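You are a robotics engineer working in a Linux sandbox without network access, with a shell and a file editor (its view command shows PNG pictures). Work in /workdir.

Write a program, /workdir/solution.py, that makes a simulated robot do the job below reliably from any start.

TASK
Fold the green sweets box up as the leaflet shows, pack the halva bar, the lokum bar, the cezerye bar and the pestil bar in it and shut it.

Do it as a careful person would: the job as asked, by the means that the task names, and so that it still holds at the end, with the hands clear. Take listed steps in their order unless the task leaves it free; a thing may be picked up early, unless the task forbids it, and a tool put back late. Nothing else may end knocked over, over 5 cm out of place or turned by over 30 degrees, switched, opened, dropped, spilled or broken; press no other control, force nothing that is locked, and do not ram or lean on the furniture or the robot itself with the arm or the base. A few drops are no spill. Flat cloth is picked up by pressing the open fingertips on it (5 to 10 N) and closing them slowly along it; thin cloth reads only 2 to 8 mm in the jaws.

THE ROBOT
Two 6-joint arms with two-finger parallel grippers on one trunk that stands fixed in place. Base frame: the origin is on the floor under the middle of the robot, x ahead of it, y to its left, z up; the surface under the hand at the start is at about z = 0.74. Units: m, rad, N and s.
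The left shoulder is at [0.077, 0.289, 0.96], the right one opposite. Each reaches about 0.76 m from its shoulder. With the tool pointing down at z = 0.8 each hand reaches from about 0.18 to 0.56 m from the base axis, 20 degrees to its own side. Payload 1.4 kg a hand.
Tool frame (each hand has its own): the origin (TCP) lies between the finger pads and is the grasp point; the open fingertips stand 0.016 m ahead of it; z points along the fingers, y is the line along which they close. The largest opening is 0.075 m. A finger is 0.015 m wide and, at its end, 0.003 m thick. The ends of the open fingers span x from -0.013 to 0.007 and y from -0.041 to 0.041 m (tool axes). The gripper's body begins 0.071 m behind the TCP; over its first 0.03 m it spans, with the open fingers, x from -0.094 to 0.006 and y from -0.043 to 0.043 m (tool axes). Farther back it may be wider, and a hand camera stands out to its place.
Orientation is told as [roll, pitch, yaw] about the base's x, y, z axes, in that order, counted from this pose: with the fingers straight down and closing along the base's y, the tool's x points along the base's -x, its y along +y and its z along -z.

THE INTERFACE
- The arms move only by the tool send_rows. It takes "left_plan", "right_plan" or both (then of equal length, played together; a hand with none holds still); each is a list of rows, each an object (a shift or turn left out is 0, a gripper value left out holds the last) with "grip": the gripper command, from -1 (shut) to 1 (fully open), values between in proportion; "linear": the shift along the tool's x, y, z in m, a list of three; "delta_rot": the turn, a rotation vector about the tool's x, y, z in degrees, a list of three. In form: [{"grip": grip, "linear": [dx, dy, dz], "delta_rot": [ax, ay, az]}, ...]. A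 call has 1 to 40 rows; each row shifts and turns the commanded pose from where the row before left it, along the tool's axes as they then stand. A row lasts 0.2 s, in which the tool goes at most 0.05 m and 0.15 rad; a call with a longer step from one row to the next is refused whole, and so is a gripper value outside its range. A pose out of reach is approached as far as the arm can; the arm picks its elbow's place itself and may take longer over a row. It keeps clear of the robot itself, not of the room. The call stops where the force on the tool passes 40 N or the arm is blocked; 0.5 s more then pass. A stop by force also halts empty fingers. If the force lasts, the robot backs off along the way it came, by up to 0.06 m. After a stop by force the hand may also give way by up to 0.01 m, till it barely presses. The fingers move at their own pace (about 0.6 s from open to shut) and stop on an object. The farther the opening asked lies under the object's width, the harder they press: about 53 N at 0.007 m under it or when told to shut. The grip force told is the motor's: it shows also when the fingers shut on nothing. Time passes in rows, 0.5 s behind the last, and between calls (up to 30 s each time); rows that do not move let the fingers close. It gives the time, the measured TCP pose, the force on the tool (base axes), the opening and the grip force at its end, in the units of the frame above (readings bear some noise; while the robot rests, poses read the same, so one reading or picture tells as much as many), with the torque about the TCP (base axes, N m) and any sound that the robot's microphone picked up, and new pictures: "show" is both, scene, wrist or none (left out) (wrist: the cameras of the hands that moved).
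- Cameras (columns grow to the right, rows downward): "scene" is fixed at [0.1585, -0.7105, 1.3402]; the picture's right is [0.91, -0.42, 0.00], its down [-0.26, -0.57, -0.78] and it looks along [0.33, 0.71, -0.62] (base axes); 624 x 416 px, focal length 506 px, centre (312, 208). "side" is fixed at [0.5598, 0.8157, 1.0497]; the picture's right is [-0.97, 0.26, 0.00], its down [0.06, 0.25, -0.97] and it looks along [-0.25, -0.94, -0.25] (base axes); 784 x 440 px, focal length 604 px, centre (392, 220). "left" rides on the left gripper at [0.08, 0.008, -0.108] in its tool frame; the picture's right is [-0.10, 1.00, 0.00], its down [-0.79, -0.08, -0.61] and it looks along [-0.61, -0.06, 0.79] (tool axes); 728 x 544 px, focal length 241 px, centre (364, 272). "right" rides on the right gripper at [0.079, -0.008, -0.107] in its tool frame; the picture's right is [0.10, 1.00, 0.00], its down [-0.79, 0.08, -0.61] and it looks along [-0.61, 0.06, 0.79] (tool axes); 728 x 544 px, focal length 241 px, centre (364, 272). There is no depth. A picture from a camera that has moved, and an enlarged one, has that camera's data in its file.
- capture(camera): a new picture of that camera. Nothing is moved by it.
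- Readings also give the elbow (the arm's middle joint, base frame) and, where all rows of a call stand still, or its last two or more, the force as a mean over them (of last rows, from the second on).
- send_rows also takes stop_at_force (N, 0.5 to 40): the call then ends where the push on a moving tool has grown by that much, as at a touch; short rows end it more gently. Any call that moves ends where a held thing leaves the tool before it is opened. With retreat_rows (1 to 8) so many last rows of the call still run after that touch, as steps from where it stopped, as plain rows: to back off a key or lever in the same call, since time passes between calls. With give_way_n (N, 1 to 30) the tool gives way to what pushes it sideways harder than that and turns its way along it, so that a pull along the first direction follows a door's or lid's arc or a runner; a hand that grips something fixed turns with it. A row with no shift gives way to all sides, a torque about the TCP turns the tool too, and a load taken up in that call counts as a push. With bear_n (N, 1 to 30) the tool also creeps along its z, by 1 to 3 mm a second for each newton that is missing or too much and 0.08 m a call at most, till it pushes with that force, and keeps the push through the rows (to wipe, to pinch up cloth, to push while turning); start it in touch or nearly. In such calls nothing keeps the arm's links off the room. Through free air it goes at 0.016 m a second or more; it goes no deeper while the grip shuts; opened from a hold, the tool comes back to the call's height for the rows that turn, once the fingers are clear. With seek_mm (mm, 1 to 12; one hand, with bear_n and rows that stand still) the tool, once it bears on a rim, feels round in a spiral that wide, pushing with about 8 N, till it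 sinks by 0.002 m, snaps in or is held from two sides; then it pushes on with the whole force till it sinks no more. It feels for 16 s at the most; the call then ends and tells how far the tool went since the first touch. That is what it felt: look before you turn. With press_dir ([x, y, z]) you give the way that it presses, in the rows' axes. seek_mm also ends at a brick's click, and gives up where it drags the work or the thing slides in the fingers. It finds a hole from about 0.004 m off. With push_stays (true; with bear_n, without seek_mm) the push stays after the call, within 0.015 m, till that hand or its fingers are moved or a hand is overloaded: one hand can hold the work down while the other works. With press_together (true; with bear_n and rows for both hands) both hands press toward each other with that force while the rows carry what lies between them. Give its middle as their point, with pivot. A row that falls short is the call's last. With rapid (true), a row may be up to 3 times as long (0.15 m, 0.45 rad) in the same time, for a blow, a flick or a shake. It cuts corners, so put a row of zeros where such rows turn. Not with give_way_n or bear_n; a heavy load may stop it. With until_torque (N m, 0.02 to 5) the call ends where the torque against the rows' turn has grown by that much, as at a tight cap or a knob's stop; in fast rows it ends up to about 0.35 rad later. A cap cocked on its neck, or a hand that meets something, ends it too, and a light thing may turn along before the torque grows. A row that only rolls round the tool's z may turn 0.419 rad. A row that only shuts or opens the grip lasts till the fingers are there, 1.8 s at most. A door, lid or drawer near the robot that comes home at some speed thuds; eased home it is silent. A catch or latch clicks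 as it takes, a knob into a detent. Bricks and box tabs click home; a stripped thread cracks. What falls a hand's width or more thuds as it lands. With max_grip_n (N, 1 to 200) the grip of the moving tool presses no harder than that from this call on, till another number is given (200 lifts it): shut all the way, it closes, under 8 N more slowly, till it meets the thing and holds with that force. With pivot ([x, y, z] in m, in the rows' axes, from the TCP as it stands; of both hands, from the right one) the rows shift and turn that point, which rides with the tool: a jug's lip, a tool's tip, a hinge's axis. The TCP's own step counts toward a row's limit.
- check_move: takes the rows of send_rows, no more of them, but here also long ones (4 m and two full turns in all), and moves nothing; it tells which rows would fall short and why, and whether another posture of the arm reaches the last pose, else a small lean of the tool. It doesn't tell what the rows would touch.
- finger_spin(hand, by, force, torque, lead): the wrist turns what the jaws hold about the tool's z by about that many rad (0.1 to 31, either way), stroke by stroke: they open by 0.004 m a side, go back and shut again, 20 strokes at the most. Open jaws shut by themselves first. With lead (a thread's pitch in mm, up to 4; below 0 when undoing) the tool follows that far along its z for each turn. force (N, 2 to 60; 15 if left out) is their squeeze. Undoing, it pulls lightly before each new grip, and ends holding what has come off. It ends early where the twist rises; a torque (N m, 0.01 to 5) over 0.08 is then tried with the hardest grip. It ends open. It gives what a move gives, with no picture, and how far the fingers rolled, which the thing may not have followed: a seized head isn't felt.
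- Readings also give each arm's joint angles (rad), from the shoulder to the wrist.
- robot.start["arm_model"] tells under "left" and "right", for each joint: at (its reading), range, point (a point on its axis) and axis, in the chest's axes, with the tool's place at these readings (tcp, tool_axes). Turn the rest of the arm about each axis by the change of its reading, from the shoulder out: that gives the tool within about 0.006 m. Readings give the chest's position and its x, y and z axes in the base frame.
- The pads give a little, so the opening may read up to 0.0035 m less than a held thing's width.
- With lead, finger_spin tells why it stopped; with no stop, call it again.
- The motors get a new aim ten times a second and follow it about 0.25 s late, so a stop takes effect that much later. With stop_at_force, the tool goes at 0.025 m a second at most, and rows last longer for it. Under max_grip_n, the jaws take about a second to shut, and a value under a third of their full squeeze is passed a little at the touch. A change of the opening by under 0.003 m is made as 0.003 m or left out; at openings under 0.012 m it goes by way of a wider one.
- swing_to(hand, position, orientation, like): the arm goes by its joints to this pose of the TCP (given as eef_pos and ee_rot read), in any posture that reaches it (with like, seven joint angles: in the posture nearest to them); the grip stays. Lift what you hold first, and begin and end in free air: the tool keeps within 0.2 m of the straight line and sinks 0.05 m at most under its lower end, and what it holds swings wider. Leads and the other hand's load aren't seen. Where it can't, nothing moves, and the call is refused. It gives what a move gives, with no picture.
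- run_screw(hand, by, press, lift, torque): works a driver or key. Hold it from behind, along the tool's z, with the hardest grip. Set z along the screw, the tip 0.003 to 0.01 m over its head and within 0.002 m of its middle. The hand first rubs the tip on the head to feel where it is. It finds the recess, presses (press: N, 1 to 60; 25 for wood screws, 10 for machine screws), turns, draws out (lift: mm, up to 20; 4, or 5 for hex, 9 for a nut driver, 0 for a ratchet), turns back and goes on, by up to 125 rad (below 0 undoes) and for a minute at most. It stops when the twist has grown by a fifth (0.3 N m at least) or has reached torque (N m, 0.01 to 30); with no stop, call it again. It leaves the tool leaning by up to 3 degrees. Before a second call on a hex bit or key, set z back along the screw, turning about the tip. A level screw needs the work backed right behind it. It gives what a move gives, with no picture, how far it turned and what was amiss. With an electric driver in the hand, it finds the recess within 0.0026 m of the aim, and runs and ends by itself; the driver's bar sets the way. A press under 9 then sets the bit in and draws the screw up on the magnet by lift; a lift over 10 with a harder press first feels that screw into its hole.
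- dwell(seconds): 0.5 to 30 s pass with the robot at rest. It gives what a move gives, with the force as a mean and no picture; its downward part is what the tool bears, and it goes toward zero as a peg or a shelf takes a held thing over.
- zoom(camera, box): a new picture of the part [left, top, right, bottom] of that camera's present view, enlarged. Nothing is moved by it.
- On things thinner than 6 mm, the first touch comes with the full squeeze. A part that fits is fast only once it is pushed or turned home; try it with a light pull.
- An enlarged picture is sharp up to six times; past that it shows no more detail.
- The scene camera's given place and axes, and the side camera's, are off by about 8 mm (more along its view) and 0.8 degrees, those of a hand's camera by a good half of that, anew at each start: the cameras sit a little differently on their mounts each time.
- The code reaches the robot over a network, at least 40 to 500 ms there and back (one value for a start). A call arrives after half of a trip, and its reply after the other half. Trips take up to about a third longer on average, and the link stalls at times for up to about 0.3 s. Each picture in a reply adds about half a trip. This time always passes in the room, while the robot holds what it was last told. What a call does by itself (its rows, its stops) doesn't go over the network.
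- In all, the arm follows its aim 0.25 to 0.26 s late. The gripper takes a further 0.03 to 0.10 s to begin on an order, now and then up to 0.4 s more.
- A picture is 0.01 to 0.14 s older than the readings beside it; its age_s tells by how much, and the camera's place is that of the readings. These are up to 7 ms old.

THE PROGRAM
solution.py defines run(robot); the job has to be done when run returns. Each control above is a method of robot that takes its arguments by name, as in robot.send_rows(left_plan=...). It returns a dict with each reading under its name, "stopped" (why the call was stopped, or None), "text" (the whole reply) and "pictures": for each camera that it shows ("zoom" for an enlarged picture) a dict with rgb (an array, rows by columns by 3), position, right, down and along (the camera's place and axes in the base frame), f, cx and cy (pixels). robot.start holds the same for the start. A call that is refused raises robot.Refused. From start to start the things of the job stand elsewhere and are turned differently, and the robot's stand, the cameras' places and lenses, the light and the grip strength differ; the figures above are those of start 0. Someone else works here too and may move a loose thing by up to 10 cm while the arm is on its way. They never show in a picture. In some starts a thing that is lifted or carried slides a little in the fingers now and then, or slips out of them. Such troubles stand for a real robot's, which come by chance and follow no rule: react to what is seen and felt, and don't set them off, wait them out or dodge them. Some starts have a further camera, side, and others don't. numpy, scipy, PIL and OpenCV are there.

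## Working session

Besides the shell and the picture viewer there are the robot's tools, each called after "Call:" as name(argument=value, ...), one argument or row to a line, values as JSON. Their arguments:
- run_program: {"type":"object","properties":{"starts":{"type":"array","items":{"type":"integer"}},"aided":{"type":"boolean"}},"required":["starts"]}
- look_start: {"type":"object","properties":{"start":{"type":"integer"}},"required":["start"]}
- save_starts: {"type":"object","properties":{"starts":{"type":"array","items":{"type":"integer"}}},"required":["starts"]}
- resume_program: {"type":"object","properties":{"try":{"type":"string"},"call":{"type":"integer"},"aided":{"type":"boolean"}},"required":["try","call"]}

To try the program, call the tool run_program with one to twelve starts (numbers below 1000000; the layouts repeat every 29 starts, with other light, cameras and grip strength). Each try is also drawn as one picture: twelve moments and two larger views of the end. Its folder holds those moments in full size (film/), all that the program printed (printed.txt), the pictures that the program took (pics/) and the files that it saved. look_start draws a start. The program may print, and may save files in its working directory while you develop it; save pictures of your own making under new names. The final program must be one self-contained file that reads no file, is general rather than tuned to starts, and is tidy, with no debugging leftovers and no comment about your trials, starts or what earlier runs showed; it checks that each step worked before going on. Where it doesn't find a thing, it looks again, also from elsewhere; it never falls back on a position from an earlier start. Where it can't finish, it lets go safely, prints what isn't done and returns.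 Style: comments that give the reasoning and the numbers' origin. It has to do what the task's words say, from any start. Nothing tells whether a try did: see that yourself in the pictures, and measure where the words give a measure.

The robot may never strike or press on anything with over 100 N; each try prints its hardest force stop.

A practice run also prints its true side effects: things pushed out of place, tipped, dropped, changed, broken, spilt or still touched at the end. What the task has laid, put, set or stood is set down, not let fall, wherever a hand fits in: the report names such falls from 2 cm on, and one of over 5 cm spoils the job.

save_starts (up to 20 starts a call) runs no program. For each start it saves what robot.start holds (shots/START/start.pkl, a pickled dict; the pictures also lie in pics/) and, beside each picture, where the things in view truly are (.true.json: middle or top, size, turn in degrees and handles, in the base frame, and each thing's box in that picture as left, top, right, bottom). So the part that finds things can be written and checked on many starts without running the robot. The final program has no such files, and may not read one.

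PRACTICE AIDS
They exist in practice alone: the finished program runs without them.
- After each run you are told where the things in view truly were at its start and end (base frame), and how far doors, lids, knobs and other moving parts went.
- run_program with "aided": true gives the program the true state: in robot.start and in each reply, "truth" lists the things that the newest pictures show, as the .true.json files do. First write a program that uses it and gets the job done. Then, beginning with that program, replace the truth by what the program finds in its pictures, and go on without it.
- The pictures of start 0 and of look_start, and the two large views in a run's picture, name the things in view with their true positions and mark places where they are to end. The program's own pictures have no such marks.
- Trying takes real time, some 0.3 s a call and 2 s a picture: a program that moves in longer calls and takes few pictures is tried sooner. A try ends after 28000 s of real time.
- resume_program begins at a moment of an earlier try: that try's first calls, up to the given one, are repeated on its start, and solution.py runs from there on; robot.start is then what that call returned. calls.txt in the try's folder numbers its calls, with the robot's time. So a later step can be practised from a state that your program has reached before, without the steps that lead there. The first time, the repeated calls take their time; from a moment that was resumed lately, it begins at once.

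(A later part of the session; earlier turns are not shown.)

```bash
cd /workdir; cat dev/core.py dev/plan.py
```

```text
# ---------------------------------------------------------------- hands
HANDS = ('left', 'right')
TABLE = 0.74
TIP = np.array([0.0, 0.0, 0.016])
PEAK = np.array([0.006, 0.0, 0.0155])
OPEN = 0.075

def carried(pose, before, after):
    """Poses that have moved with the box."""
    Q = after.R @ before.R.T
    return after.pos + (pose[0] - before.pos) @ Q.T, Q @ pose[1]

class Key:
    """One step of a hand, for one variant or an array of them: the true pose, the jaws' opening, the state of the
    box then, and the force and torque that the hand exerts. `loads` lists (force, tool point at which it acts)."""
    def __init__(self, p, R, opening=0.0, box=None, loads=(), ask=None):
        self.p, self.R, self.opening, self.box = p, R, opening, box
        self.ask = opening if ask is None else ask
        self.cost = 0.0
        self.into = None          # the way into a panel that resists with an unknown force
        self.rise = 0.0           # how steeply the finger has to rise with that panel's edge
        self.grip = None          # the force that the jaws are to be limited to from here on
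        self.least = 0.0          # the opening under which the jaws have missed what they should hold
        self.push = np.zeros(p.shape[:-1] + (6,))
        for force, point in loads:
            self.push[..., :3] += force
            self.push[..., 3:] += np.cross(apply(R, point), force)
    def one(self):
        key = Key(self.p[0], self.R[0], self.opening, self.box, ask=self.ask)
        key.push, key.into, key.rise, key.least, key.grip = self.push[0], self.into, self.rise, self.least, self.grip
        return key
    def plus(self, force):
        key = Key(self.p, self.R, self.opening, self.box, [(force, TIP)], self.ask)
        key.push += self.push
        return key
    def carried(self, before, after):
        """The same step when the box is at another place."""
        key = Key(*carried((self.p, self.R), before, after), self.opening, after.with_(self.box.ang), ask=self.ask)
        key.push = (self.push.reshape(-1, 3) @ before.R @ after.R.T).reshape(self.push.shape)
        return key
    def off(self, shift, opening=None, box=None):
        """The same pose, shifted and without load."""
        return Key(self.p + shift, self.R, self.opening if opening is None else opening, box or self.box)

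class Hand:
    load = NO_LOAD                    # balls round what it carries, in tool axes
    def __init__(self, start, name):
        self.name, self.chain = name, Chain(start, name)
        self.q = self.chain.q0.copy()
        self.slack = np.zeros(6)      # side of the gear play that each joint rests on, -1 to 1
        self.read(start)
        self.cmd = self.q.copy()      # joint angles of the commanded pose
        self.sense = np.zeros(6)      # side of the friction band that the command is on
        self.band = np.array([[-6, -25, -26, -14, -10, -11], [6, 25, 10, 17, 10, 11]]) / 1000
        self.aim = self.q.copy()      # joint angles wanted at the end of the last move
        self.push = np.zeros(6)       # force and torque about the TCP that it is to exert
        self.opening = OPEN
        self.holds = None             # the panel that it presses on the table
        self.err = np.zeros(24)
    def read(self, r):
        self.stands_at(np.array(r[self.name + '_eef_pos'], float), rot_of(r[self.name + '_ee_rot']), np.array(r[self.name + '_joint angles'], float)[JOINTS])
        self.force = np.array(r[self.name + '_ft_force'], float)
        self.width = float(r[self.name + '_grip_width'])
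    def stands_at(self, p_read, R_read, q):
        """The pose is told more finely than the joint angles, so these are fitted to it."""
        self.p_read, self.R_read = p_read, R_read
        p, R, J = self.chain.jac(q)
        q = q + np.linalg.solve(J.T @ J + 1e-5 * np.eye(6), J.T @ np.r_[p_read - p, lg(R_read @ R.T)])
        self.travel = np.abs(q - self.q)
        self.slack = np.clip(self.slack + (q - self.q) / 0.012, -1, 1)
        self.q = q
    def true(self, q=None, err=None, slack=None):
        q = self.q if q is None else q
        e = self.err if err is None else err
        slack = self.slack if slack is None else slack
        p, R = self.chain.fk(q + e[:6] + e[6:12] * slack)
        return p + e[12:15] + R @ e[18:21], rv(e[15:18]) @ R
    def camera(self, err=None):
        e = self.err if err is None else err
        p, R = self.true(err=e)
        Q = rv(e[21:24])
        return p + R @ (PEAK + Q @ (self.eye[0] - PEAK)), R @ Q @ self.eye[1]
    def key(self, q=None):
        s = Key(*self.true(q), self.width, ask=self.opening)
        s.push = self.push
        return s
    def tip(self, point=TIP):
        p, R = self.true()
        return p + R @ point
    def solve(self, p, R, slack):
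        """Joint readings at which the hand truly has this pose."""
        e = self.err
        shift = e[:6] + e[6:12] * slack
        q, room, _ = self.chain.ik(p - e[12:15] - R @ e[18:21], rv(-e[15:18]) @ R)
        return q - shift, room
    def command(self, q, sense, push):
        lo, hi = self.band
        q = self.chain.loaded(q, push) if np.any(push) else q
        return np.clip(q + (lo + hi) / 2 + sense * (hi - lo) / 2, self.chain.lo + 0.01, self.chain.hi - 0.01)
    def told(self, p, R, push):
        """Roughly the pose that is commanded when the hand truly has this one."""
        return self.chain.fk(self.command(self.solve(p, R, 0)[0], 0, push))
    def learn(self, before):
        """A move against next to no force shows how far each joint trails its command."""
        miss = self.aim - self.q
        for j in np.flatnonzero((np.abs(self.sense) == 1) & (((self.q - before) * self.sense > 0.004) | (miss * self.sense > 0))):
            self.band[int(self.sense[j] > 0), j] += 0.5 * np.clip(miss[j], -0.012, 0.012)
        middle, half = np.clip(self.band.mean(0), -0.04, 0.04), np.clip((self.band[1] - self.band[0]) / 2, 0.002, 0.05)
        self.band = np.array([middle - half, middle + half])
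    def follow(self, poses, pushes):
        """Commands that lead the hand through true poses, each a friction band ahead of the joints."""
        out, slack = [], self.slack.copy()
        if not np.any(self.push):
            self.aim = self.q
        for i, (p, R) in enumerate(poses):
            q, room = self.solve(p, R, slack)
            if room < 0:
                note('out of reach', self.name, np.round(p, 3), round(room, 3))
            slack = np.clip(slack + (q - self.aim) / 0.012, -1, 1)
            self.sense = np.clip(self.sense + (q - self.aim) / 0.002, -1, 1)
            self.aim = q
            self.push = np.array(pushes[i], float)
            out.append(self.command(q, self.sense, self.push))
        return out
    def rows(self, commands):
        out = []
        for q in commands:
            (p0, Ra), (p1, Rb) = self.chain.fk(self.cmd), self.chain.fk(q)
            w = lg(Ra.T @ Rb)
            n = int(max(np.linalg.norm(p1 - p0) / 0.049, np.linalg.norm(w) / 0.148)) + 1
            for i in range(n):
                out.append({'linear': ((Ra @ rv(w * i / n)).T @ (p1 - p0) / n).tolist(), 'delta_rot': np.degrees(w / n).tolist()})
            self.cmd = q
        return out

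def between(a, b, point=TIP, step=0.02, turn=6.0, least=1):
    """Poses from a (left out) to b that move the given tool point along a straight line."""
    (pa, Ra), (pb, Rb) = a, b
    ta, tb, w = pa + Ra @ point, pb + Rb @ point, lg(Rb @ Ra.T)
    n = max(least, int(max(np.linalg.norm(tb - ta) / step, np.degrees(np.linalg.norm(w)) / turn)) + 1)
    out = []
    for u in np.arange(1, n + 1) / n:
        R = rv(u * w) @ Ra
        out.append((ta + u * (tb - ta) - R @ point, R))
    return out

def pose_at(P, R, point=TIP):
    return np.asarray(P, float) - R @ point, R

class World:
    """The robot and one Kalman filter over the box, both arms' errors and the fixed cameras' errors."""
    NB = 4 + len(HINGES)
    def __init__(self, robot):
        self.robot, self.last = robot, robot.start
        self.hands = {h: Hand(robot.start, h) for h in HANDS}
        self.fixed = {c: View(p) for c, p in robot.start['pictures'].items() if c not in HANDS}
        self.cam_err = {c: np.zeros(6) for c in self.fixed}
        sd = [0.05, 0.05, 0.002, 0.3] + [0.002] * len(HINGES)
        self.slot = {}
        for h, hand in self.hands.items():
            v = View(robot.start['pictures'][h])
            hand.eye = hand.mount = (v.pos - hand.p_read) @ hand.R_read, hand.R_read.T @ v.R
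            self.slot[h] = slice(len(sd), len(sd) + 24)
            sd += [0.015, 0.015, 0.02, 0.035, 0.035, 0.035] + [0.004, 0.003, 0.003, 0.008, 0.008, 0.012] + LOCAL_SD + [0.004] * 3 + [0.007] * 3
        for c in self.fixed:
            self.slot[c] = slice(len(sd), len(sd) + 6)
            sd += [0.01] * 3 + [0.012] * 3
        self.P = np.diag(np.square(sd))
        self.box, self.things = None, {}
    clicks = 0
    def took(self, r):
        self.last = r
        for h, hand in self.hands.items():
            hand.read(r)
            keep = np.exp(-np.linalg.norm(hand.travel) / 0.6)
            k = np.arange(12, 18) + self.slot[h].start
            hand.err[12:18] *= keep
            self.P[k] *= keep
            self.P[:, k] *= keep
            self.P[k, k] += (1 - keep ** 2) * np.square(LOCAL_SD)
        return r
    def play(self, commands, opening=None, rest=2, **options):
        plans = {h: self.hands[h].rows(c) for h, c in commands.items()}
        for h, w in (opening or {}).items():
            w = np.atleast_1d(w)
            self.hands[h].opening = w[-1]
            plans[h] = plans.get(h) or [{} for _ in w]
            for i, width in enumerate(w):
                plans[h][i * len(plans[h]) // len(w)]['grip'] = float(np.clip(2 * width / OPEN - 1, -1, 1))
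        n = max(map(len, plans.values())) + rest
        for i in range(0, n, 40):
            part = {h + '_plan': [dict(row) for row in (p + [{'linear': [0, 0, 0]}] * n)[i:min(n, i + 40)]] for h, p in plans.items()}
            r = self.took(self.robot.send_rows(**part, **options))
            if any(w in r['text'] for w in ('click','thud','crack')): note('SOUND',[l for l in r['text'].split('\n') if any(w in l for w in ('click','thud','crack'))],[k for k in r if 'sound' in k])
            self.clicks += r['text'].count('click')
            self.slipped = 'left the tool' in (r['stopped'] or '')
            # A row that falls short does no harm if the arm catches up by the last one.
            short = ' '.join(re.findall(r'out of reach[^:]*: row ([\d ]+)', r['text'])).split()
            if short: note('SHORT', [l[-120:] for l in r['text'].split('\n') if 'reach' in l])
            if r['stopped'] or str(min(n - i, 40)) in short:
                note('STOP', r['stopped'] and r['stopped'][:70], [r[h + '_ft_force'] for h in HANDS])
                # A stop makes the measured poses the commanded ones, so a hand that holds the box down has to press anew.
                for h, hand in self.hands.items():
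                    if r['stopped'] or h in plans:
                        push, hand.cmd, hand.aim, hand.push = hand.push, hand.q.copy(), hand.q.copy(), np.zeros(6)
                        if hand.holds and h not in plans and self.slipped:
                            self.took(self.robot.send_rows(**{h + '_plan': hand.rows(hand.follow([hand.true()] * 2, [push / 2, push]))}))
                return False
        return True
    def shift_state(self, dx):
        b = self.box
        self.box = Box(b.pos + dx[:3], axis_turn((0, 0, 1), dx[3]) @ b.R, {n: b.ang[n] + np.degrees(d) for n, d in zip(HINGES, dx[4:])})
        for h, hand in self.hands.items():
            hand.err += dx[self.slot[h]]
        for c in self.fixed:
            self.cam_err[c] += dx[self.slot[c]]
    def loosen(self, shift=0.0, turn=0.0, **angles):
        for k, s in ((0, shift), (1, shift), (3, np.radians(turn))):
            self.P[k, k] += s * s
    def unsure(self, name, angle, sd):
        k = 4 + HINGES.index(name)
        self.P[k], self.P[:, k] = 0, 0
        self.P[k, k] = np.radians(sd) ** 2
        self.box.ang[name] = angle
    def place_view(self, camera, pic):
        """The view at its corrected place, and how that place depends on the filter's state."""
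        v = View(pic)
        H = np.zeros((6, len(self.P)))
        if camera in self.hands:
            hand = self.hands[camera]
            R = v.R @ hand.mount[1].T
            hand.stands_at(v.pos - R @ hand.mount[0], R, hand.q)
            v.pos, v.R = hand.camera()
            for j in range(24):
                p, R = hand.camera(hand.err + 1e-5 * np.eye(24)[j])
                H[:, self.slot[camera].start + j] = np.r_[p - v.pos, lg(R @ v.R.T)] / 1e-5
            v.noise = [0.0003] * 3 + [0.002] * 3
        else:
            e = self.cam_err[camera]
            v.pos, v.R = self.fixed[camera].pos + e[:3], rv(e[3:]) @ self.fixed[camera].R
            H[:, self.slot[camera]] = np.eye(6)
            v.noise = [0.0003] * 3 + [0.0002] * 3
        v.H, v.camera = H, camera
        balls = [shape_of(self, h) for h in HANDS]
        v.balls = np.concatenate([b[0][0] for b in balls]), np.concatenate([b[2] for b in balls])
        return v
    def update(self, views, reaches=(0.012, 0.006, 0.003, 0.002, 0.0015)):
        H = np.vstack([np.eye(self.NB, len(self.P))] + [v.H for v in views])
        S = H @ self.P @ H.T + np.diag(np.square([1e-5] * self.NB + sum((v.noise for v in views), [])))
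        z, S_after, info = fit(self.box, views, S, reaches)
        K = self.P @ H.T @ np.linalg.inv(S)
        self.shift_state(K @ z)
        self.P -= K @ (S - S_after) @ K.T
        self.P = (self.P + self.P.T) / 2
        return info
LOCAL_SD = [0.0015] * 3 + [0.006] * 3

def fit(box, views, prior, reaches):
    """The step of the box's pose, its creases and each camera's pose that makes the outlines match."""
    nb = World.NB
    x = np.zeros(len(prior))
    stiffness = np.linalg.inv(prior)
    first = [(v.pos.copy(), v.R.copy()) for v in views]
    def place(x):
        for i, (v, (p, R)) in enumerate(zip(views, first)):
            d = x[nb + 6 * i:nb + 6 * i + 6]
            v.pos, v.R = p + d[:3], rv(d[3:]) @ R
        return Box(box.pos + x[:3], axis_turn((0, 0, 1), x[3]) @ box.R, {n: box.ang[n] + np.degrees(d) for n, d in zip(HINGES, x[4:])})
    for reach in reaches:
        b = place(x)
        Rs, ts = b.frames()
        rs, Js, ws, noises, panels, seen = [], [], [], [], [], []
        for i, v in enumerate(views):
            e = visible_edges(b, v)
            off, w = find_edges(v, e, reach)
            m = w > 0
            k, scale = E_PANEL[e['k'][m]], e['scale'][m]
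            P = ts[k] + np.einsum('nij,nj->ni', Rs[k], e['flat'][m])
            q, n = (P - v.pos) @ v.R, e['normal'][m]
            g = np.c_[n, -np.sum(n * q[:, :2], 1) / q[:, 2]] @ v.R.T    # metres across the edge per metre of the point
            J = np.zeros((len(P), len(x)))
            J[:, :3], J[:, 3] = g, np.cross(P - b.pos, g)[:, 2]
            for j, name in enumerate(HINGES):
                R, t = Rs[j + 1], ts[j + 1]
                J[:, 4 + j] = RIDES[j + 1, k] * (np.cross(P - t - R @ PANELS[name]['pivot'], g) @ (R @ PANELS[name]['axis']))
            J[:, nb + 6 * i:nb + 6 * i + 6] = -np.c_[g, np.cross(P - v.pos, g)]
            rs.append(-off[m] / scale), Js.append(J), ws.append(w[m]), noises.append(np.hypot(0.0005, 0.7 / scale))
            panels.append(k), seen.append(E_PANEL[e['k']])
        r, J, weight, noise, panel, seen = map(np.concatenate, (rs, Js, ws, noises, panels, seen))
        dx = np.zeros(len(x))
        for width in (reach, reach / 2, reach / 4, reach / 4):
            c = np.maximum(width, noise)
            w = 0.5 * weight / (1 + ((r + J @ dx) / c) ** 2) ** 2 / c ** 2
            A = J.T @ (J * w[:, None]) + stiffness
            dx = -np.linalg.solve(A, J.T @ (w * r) + stiffness @ x)
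        x += dx
    place(x)
    good = np.abs(r + J @ dx) < 1.5 * noise
    info = {n: (int(np.sum(good & (panel == i))), int(np.sum(seen == i))) for i, n in enumerate(NAMES)}
    info['all'] = int(good.sum()), len(seen)
    return x, np.linalg.inv(A), info

def _rides():
    M = np.eye(len(NAMES))
    for i, n in enumerate(NAMES[1:], 1):
        M[:, i] += M[:, NAMES.index(PANELS[n]['parent'])]
    return M
RIDES = _rides()   # RIDES[a, b] is 1 where panel b moves with crease a
# ---------------------------------------------------------------- choosing poses and ways
class Trouble(Exception):
    """A step that can't be done as planned."""

def other(h):
    return HANDS[h == 'left']

def panel_blocks(box):
    """A thin block for each panel that stands off the table."""
    out = {}
    for name, R, t in zip(NAMES, *box.frames()):
        ring = PANELS[name]['outline']
        lo, hi = ring.min(0), ring.max(0)
        if (ring @ R[2, :2] + t[2]).max() > box.pos[2] + 0.003:
            out[name] = t + R[:, :2] @ (lo + hi) / 2, R, np.r_[(hi - lo) / 2, CARD / 2]
    return out

def shape_of(W, h, keys=None):
    """The balls of an arm at these keys, or as it stands: true centres, commanded centres and radii."""
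    hand, true, told = W.hands[h], [], []
    for s in keys or [hand.key()]:
        p, R = map(np.array, zip((s.p, s.R), hand.told(s.p, s.R, s.push) if keys else hand.chain.fk(hand.cmd)))
        c, r = arm_balls(p, R, hand.chain.ik(p, R)[2], s.opening, hand.load)
        true.append(c[0]), told.append(c[1])
    return np.array(true), np.array(told), r
NOBODY = [], [], None

def eased(x):
    return np.minimum(x, 1 + 0.1 * (np.minimum(x, 4) - 1))

DEPTH = np.r_[TIP[2] - hand_balls(0)[:, 2], [1] * (len(NO_LOAD) + ARM_BALLS)]     # of each ball behind the fingertips
MARGIN = np.clip(0.003 + 0.1 * DEPTH, 0, 0.012)                  # grows from the tips, whose place is known best
SOME = (DEPTH > 0.06) | (np.arange(len(DEPTH)) % 3 == 0)

def clearance(c, r, blocks, touching=(), table=True):
    """For each pose, the least gap of its balls from the table and the blocks, in margins."""
    depth = DEPTH[:len(r)]
    gap = np.where((depth > 0.02) & table, c[..., 2] - r - TABLE - CARD, 1)
    low, high = c.min((0, 1)) - 0.09, c.max((0, 1)) + 0.09
    for name, b in blocks.items():
        size = np.abs(b[1]) @ b[2]
        if np.all(b[0] + size > low) and np.all(b[0] - size < high):
            gap = np.minimum(gap, np.where(depth > 0.045 if name in touching else True, block_gap(c, r, b), 1))
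    return eased((gap / MARGIN[:len(r)]).min(1))

def ease(W, h, p, R, opening, box=None, mate=None, touching=(), floor=-1.0, push=0.0):
    """How well each pose suits: 1 and more is roomy, under 0 it is out of reach or meets something.
    The fingers may meet the panels and things named in `touching`; poses under `floor` aren't worked out further."""
    hand = W.hands[h]
    mate = shape_of(W, other(h)) if mate is None else mate
    trunk = {name: b for name, b in TRUNK.items() if name != h}
    score = np.full(len(p), 2.0)
    # The true pose must clear the room; the commanded one, which the robot checks itself, must clear the robot.
    for told in (0, 1):
        k = np.flatnonzero(score > floor)
        pk, Rk = hand.told(p[k], R[k], np.broadcast_to(push, (len(p), 6))[k]) if told else (p[k], R[k])
        _, room, joints = hand.chain.ik(pk, Rk)
        score[k] = np.minimum(score[k], eased((room + 0.02) / 0.05 if told else (room - 0.03) / 0.2))
        m = score[k] > floor
        if not m.any():
            break
        k, (c, r) = k[m], arm_balls(pk[m], Rk[m], joints[m], opening, hand.load)
        if told:
            score[k] = np.minimum(score[k], clearance(c, r + 0.004, trunk, table=False))
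        else:
            score[k] = np.minimum(score[k], clearance(c, r, {**trunk, **W.things, **panel_blocks(box or W.box)}, touching))
        for one in mate[told]:
            m = score[k] > floor
            if m.any():
                gap = ball_gap(c[m][:, SOME], r[SOME], one[None, SOME], mate[2][SOME])
                score[k[m]] = np.minimum(score[k[m]], eased((gap - 0.005 * told) / 0.012))
    return score

JOINT_REACH = np.array([1, 1, 1, 0.7, 0.6, 0.35])   # how far a joint's turn moves the hand, roughly
def dense(qs, step=0.025):
    out = [qs[0][None]]
    for a, b in zip(qs, qs[1:]):
        n = int(np.max(np.abs(b - a) * JOINT_REACH) / step) + 1
        out.append(a + (b - a) * np.arange(1, n + 1)[:, None] / n)
    return np.concatenate(out)

def find_way(W, h, goal, opening, mate=None):
    """Joint waypoints from where the hand is to a pose, or None: the shortest clear way over a lazily checked roadmap."""
    hand = W.hands[h]
    chain, start = hand.chain, hand.true(hand.aim)
    ends = np.array([chain.ik(*start)[0], chain.ik(*goal)[0]])
    def worth(qs):
        return ease(W, h, *chain.fk(qs), opening, mate=mate)
    at_ends = worth(ends)
    def clear(qs):
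        # Near its two ends the way need not be better than they are.
        away = np.abs((qs[:, None] - ends) * JOINT_REACH).max(2)
        return worth(qs) >= np.minimum(0.9, (at_ends - 0.25 + 6 * away).min(1))
    if at_ends[1] < -0.5:
        return None
    if clear(dense(ends)).all():
        return ends
    rng = np.random.default_rng(0)
    nodes = [ends]
    for p, R in (start, goal):
        back = rng.uniform(0.01, 0.14, (50, 1)) * (rng.uniform(0, 1, (50, 1)) * (UP + R[:, 2]) - R[:, 2] + rng.normal(0, 0.25, (50, 3)))
        nodes.append(chain.ik(p + back, np.tile(R, (50, 1, 1)))[0])
    u = rng.uniform(0, 1, (200, 1))
    nodes.append(u * ends[0] + (1 - u) * ends[1] + rng.normal(0, 1, (200, 6)) * [0.35, 0.3, 0.3, 0.25, 0.25, 0.4] + [-0.15, -0.2, 0, 0, 0, 0])
    nodes = np.concatenate(nodes)
    nodes = np.r_[ends, nodes[2:][clear(nodes[2:]) & np.all((nodes[2:] > chain.lo) & (nodes[2:] < chain.hi), 1)]]
    # Long hops are dear, as they are less likely to be clear.
    length = np.linalg.norm((nodes[:, None] - nodes) * JOINT_REACH, axis=2) ** 1.3 + 0.05
    checked = set()
    for _ in range(150):
        dist, before = dijkstra(length, indices=0, return_predecessors=True)
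        if np.isinf(dist[1]):
            break
        way = [1]
        while way[-1]:
            way.append(before[way[-1]])
        for a, b in zip(way, way[1:]):
            if (a, b) not in checked:
                if not clear(dense(nodes[[a, b]])).all():
                    length[a, b] = length[b, a] = 0
                    break
                checked.add((a, b))
        else:
            return nodes[way[::-1]]
    return None

def follow_way(W, h, way, opening):
    hand = W.hands[h]
    qs = dense(way, 0.08)[1:]
    before = hand.q.copy()
    if abs(opening - hand.opening) > 0.002 and hand.load is NO_LOAD:
        W.play({}, {h: opening})
    if not W.play({h: hand.follow(list(zip(*hand.chain.fk(qs))), np.zeros((len(qs), 6)))}, rest=3):
        raise Trouble('the way was blocked')
    if np.linalg.norm(hand.tip() - hand.key(hand.aim).p - hand.key(hand.aim).R @ TIP) > 0.018:
        # So far off in free air, the robot's commanded pose isn't the one kept here.
        note('RESYNC', h, mm(hand.tip() - hand.key(hand.aim).p - hand.key(hand.aim).R @ TIP))
        hand.cmd = hand.command(hand.q, hand.sense, 0)
    else:
        hand.learn(before)

def travel(W, h, goal, opening):
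    """Go to a pose through free air; the other hand makes room if it must."""
    let_go(W, h)
    way = find_way(W, h, goal, opening)
    if way is None:
        park(W, other(h), shape_of(W, h, [Key(*goal, opening)]))
        way = find_way(W, h, goal, opening)
    if way is None:
        raise Trouble('no clear way')
    follow_way(W, h, way, opening)

def move(W, h, keys, step=0.008, chunk=3, **options):
    """Straight lines through the keys. Where the hand has no load it goes a few rows at a time, making up for its lag."""
    hand = W.hands[h]
    a, rows = hand.key(hand.aim), []
    for b in keys:
        part = between((a.p, a.R), (b.p, b.R), step=step, least=int(abs(b.ask - a.ask) / 0.02) + 1)
        for j, pose in enumerate(part):
            u = (j + 1) / len(part)
            rows.append((pose, a.push + u * (b.push - a.push), a.ask + u * (b.ask - a.ask) if b.ask and a.ask else b.ask))
        a = b
    while rows:
        free = not np.any(rows[0][1])
        n = next((i for i, row in enumerate(rows) if np.any(row[1]) == free or free and i == chunk), len(rows))
        (poses, pushes, widths), rows, before = zip(*rows[:n]), rows[n:], hand.q
        learns = free and not np.any(hand.push)
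        if not W.play({h: hand.follow(poses, pushes)}, {h: widths}, rest=1, **options):
            return False
        if learns:
            hand.learn(before)
    return True

def drive(W, h, keys, most=9.0, **options):
    """Go through keys that push a panel, adding as much force as it takes to keep up with them."""
    hand, extra, behind = W.hands[h], np.zeros(3), 0.0
    for key in keys:
        for _ in range(5):
            # A panel's edge is as much lower as the finger lags, and the tip must stay under it.
            step = key.plus(extra + 0.01 * UP)
            step.p = key.p - UP * np.clip(behind, 0, 0.008) * key.rise
            hand.aim = hand.q
            if not (trace if TRACE[0] else move)(W, h, [step], **options) and not W.slipped:
                return False
            lag = step.p + key.R @ TIP - hand.tip()
            behind = lag @ key.into
            if behind < -0.016:
                return False
            extra = extra + 200 * lag     # the arm gives about 1 mm to 0.25 N
            extra -= min(extra @ key.into, 0) * key.into
            hardest = np.linalg.norm(extra) > most
            extra *= most / max(most, np.linalg.norm(extra))
            if behind < 0.0035 or hardest:
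                break
    return True

def settle(W, h, key, within=0.0015):
    """Repeat a key until the fingertips are there."""
    for _ in range(3):
        if np.linalg.norm(W.hands[h].tip() - key.p - key.R @ TIP) < within:
            break
        move(W, h, [key])

def let_go(W, h):
    """Take a pressing hand off the card: straight up, or it drags the box along."""
    hand = W.hands[h]
    if hand.holds:
        p, R = hand.true(hand.aim)
        hand.holds = None
        move(W, h, [Key(p + d, R, hand.opening) for d in (0.002 * UP, 0.008 * UP, 0.012 * UP - 0.015 * R[:, 2])])
        W.loosen(0.002, 1)

def leaning(lean, toward, spin):
    """Tool axes with the hand leaning by `lean` toward the bearing `toward`, camera first at bearing `spin` (degrees)."""
    lean, toward, spin = np.broadcast_arrays(*map(np.radians, (lean, toward, spin)))
    axis = np.stack([-np.sin(toward), np.cos(toward), 0 * toward], -1)
    return rv(axis * lean[..., None]) @ rv((spin - np.pi)[..., None] * UP) @ R0

def grid(*ranges):
    return [g.ravel() for g in np.meshgrid(*ranges, indexing='ij')]

def lowest_corner(R, opening=0.0):
    """The point of the fingertips that meets a level surface first."""
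    down = -R[..., 2, :]
    return np.stack([0.0005 + 0.0055 * np.clip(down[..., 0] * 10, -1, 1), (opening / 2 + 0.0023) * np.clip(down[..., 1] * 10, -1, 1), 0 * down[..., 0] + TIP[2]], -1)

def park(W, h, mate=NOBODY):
    """Take a hand out of the way, on its own side and clear of where the other will be (`mate`)."""
    let_go(W, h)
    s, opening = 1 if h == 'left' else -1, W.hands[h].opening
    for x, y, z in ((0.30, 0.30, 0.93), (0.30, 0.40, 0.95), (0.26, 0.48, 0.97), (0.32, 0.24, 1.0)):
        p, R = np.array([x, s * y, z]), leaning(15, 180 + s * (y - 0.36) * 300, 180 + s * (y - 0.36) * 300)
        way = find_way(W, h, (p, R), opening) if ease(W, h, p[None], R[None], opening, mate=mate)[0] > 1 else None
        if way is not None:
            return follow_way(W, h, way, opening)
    raise Trouble('no way back')
```

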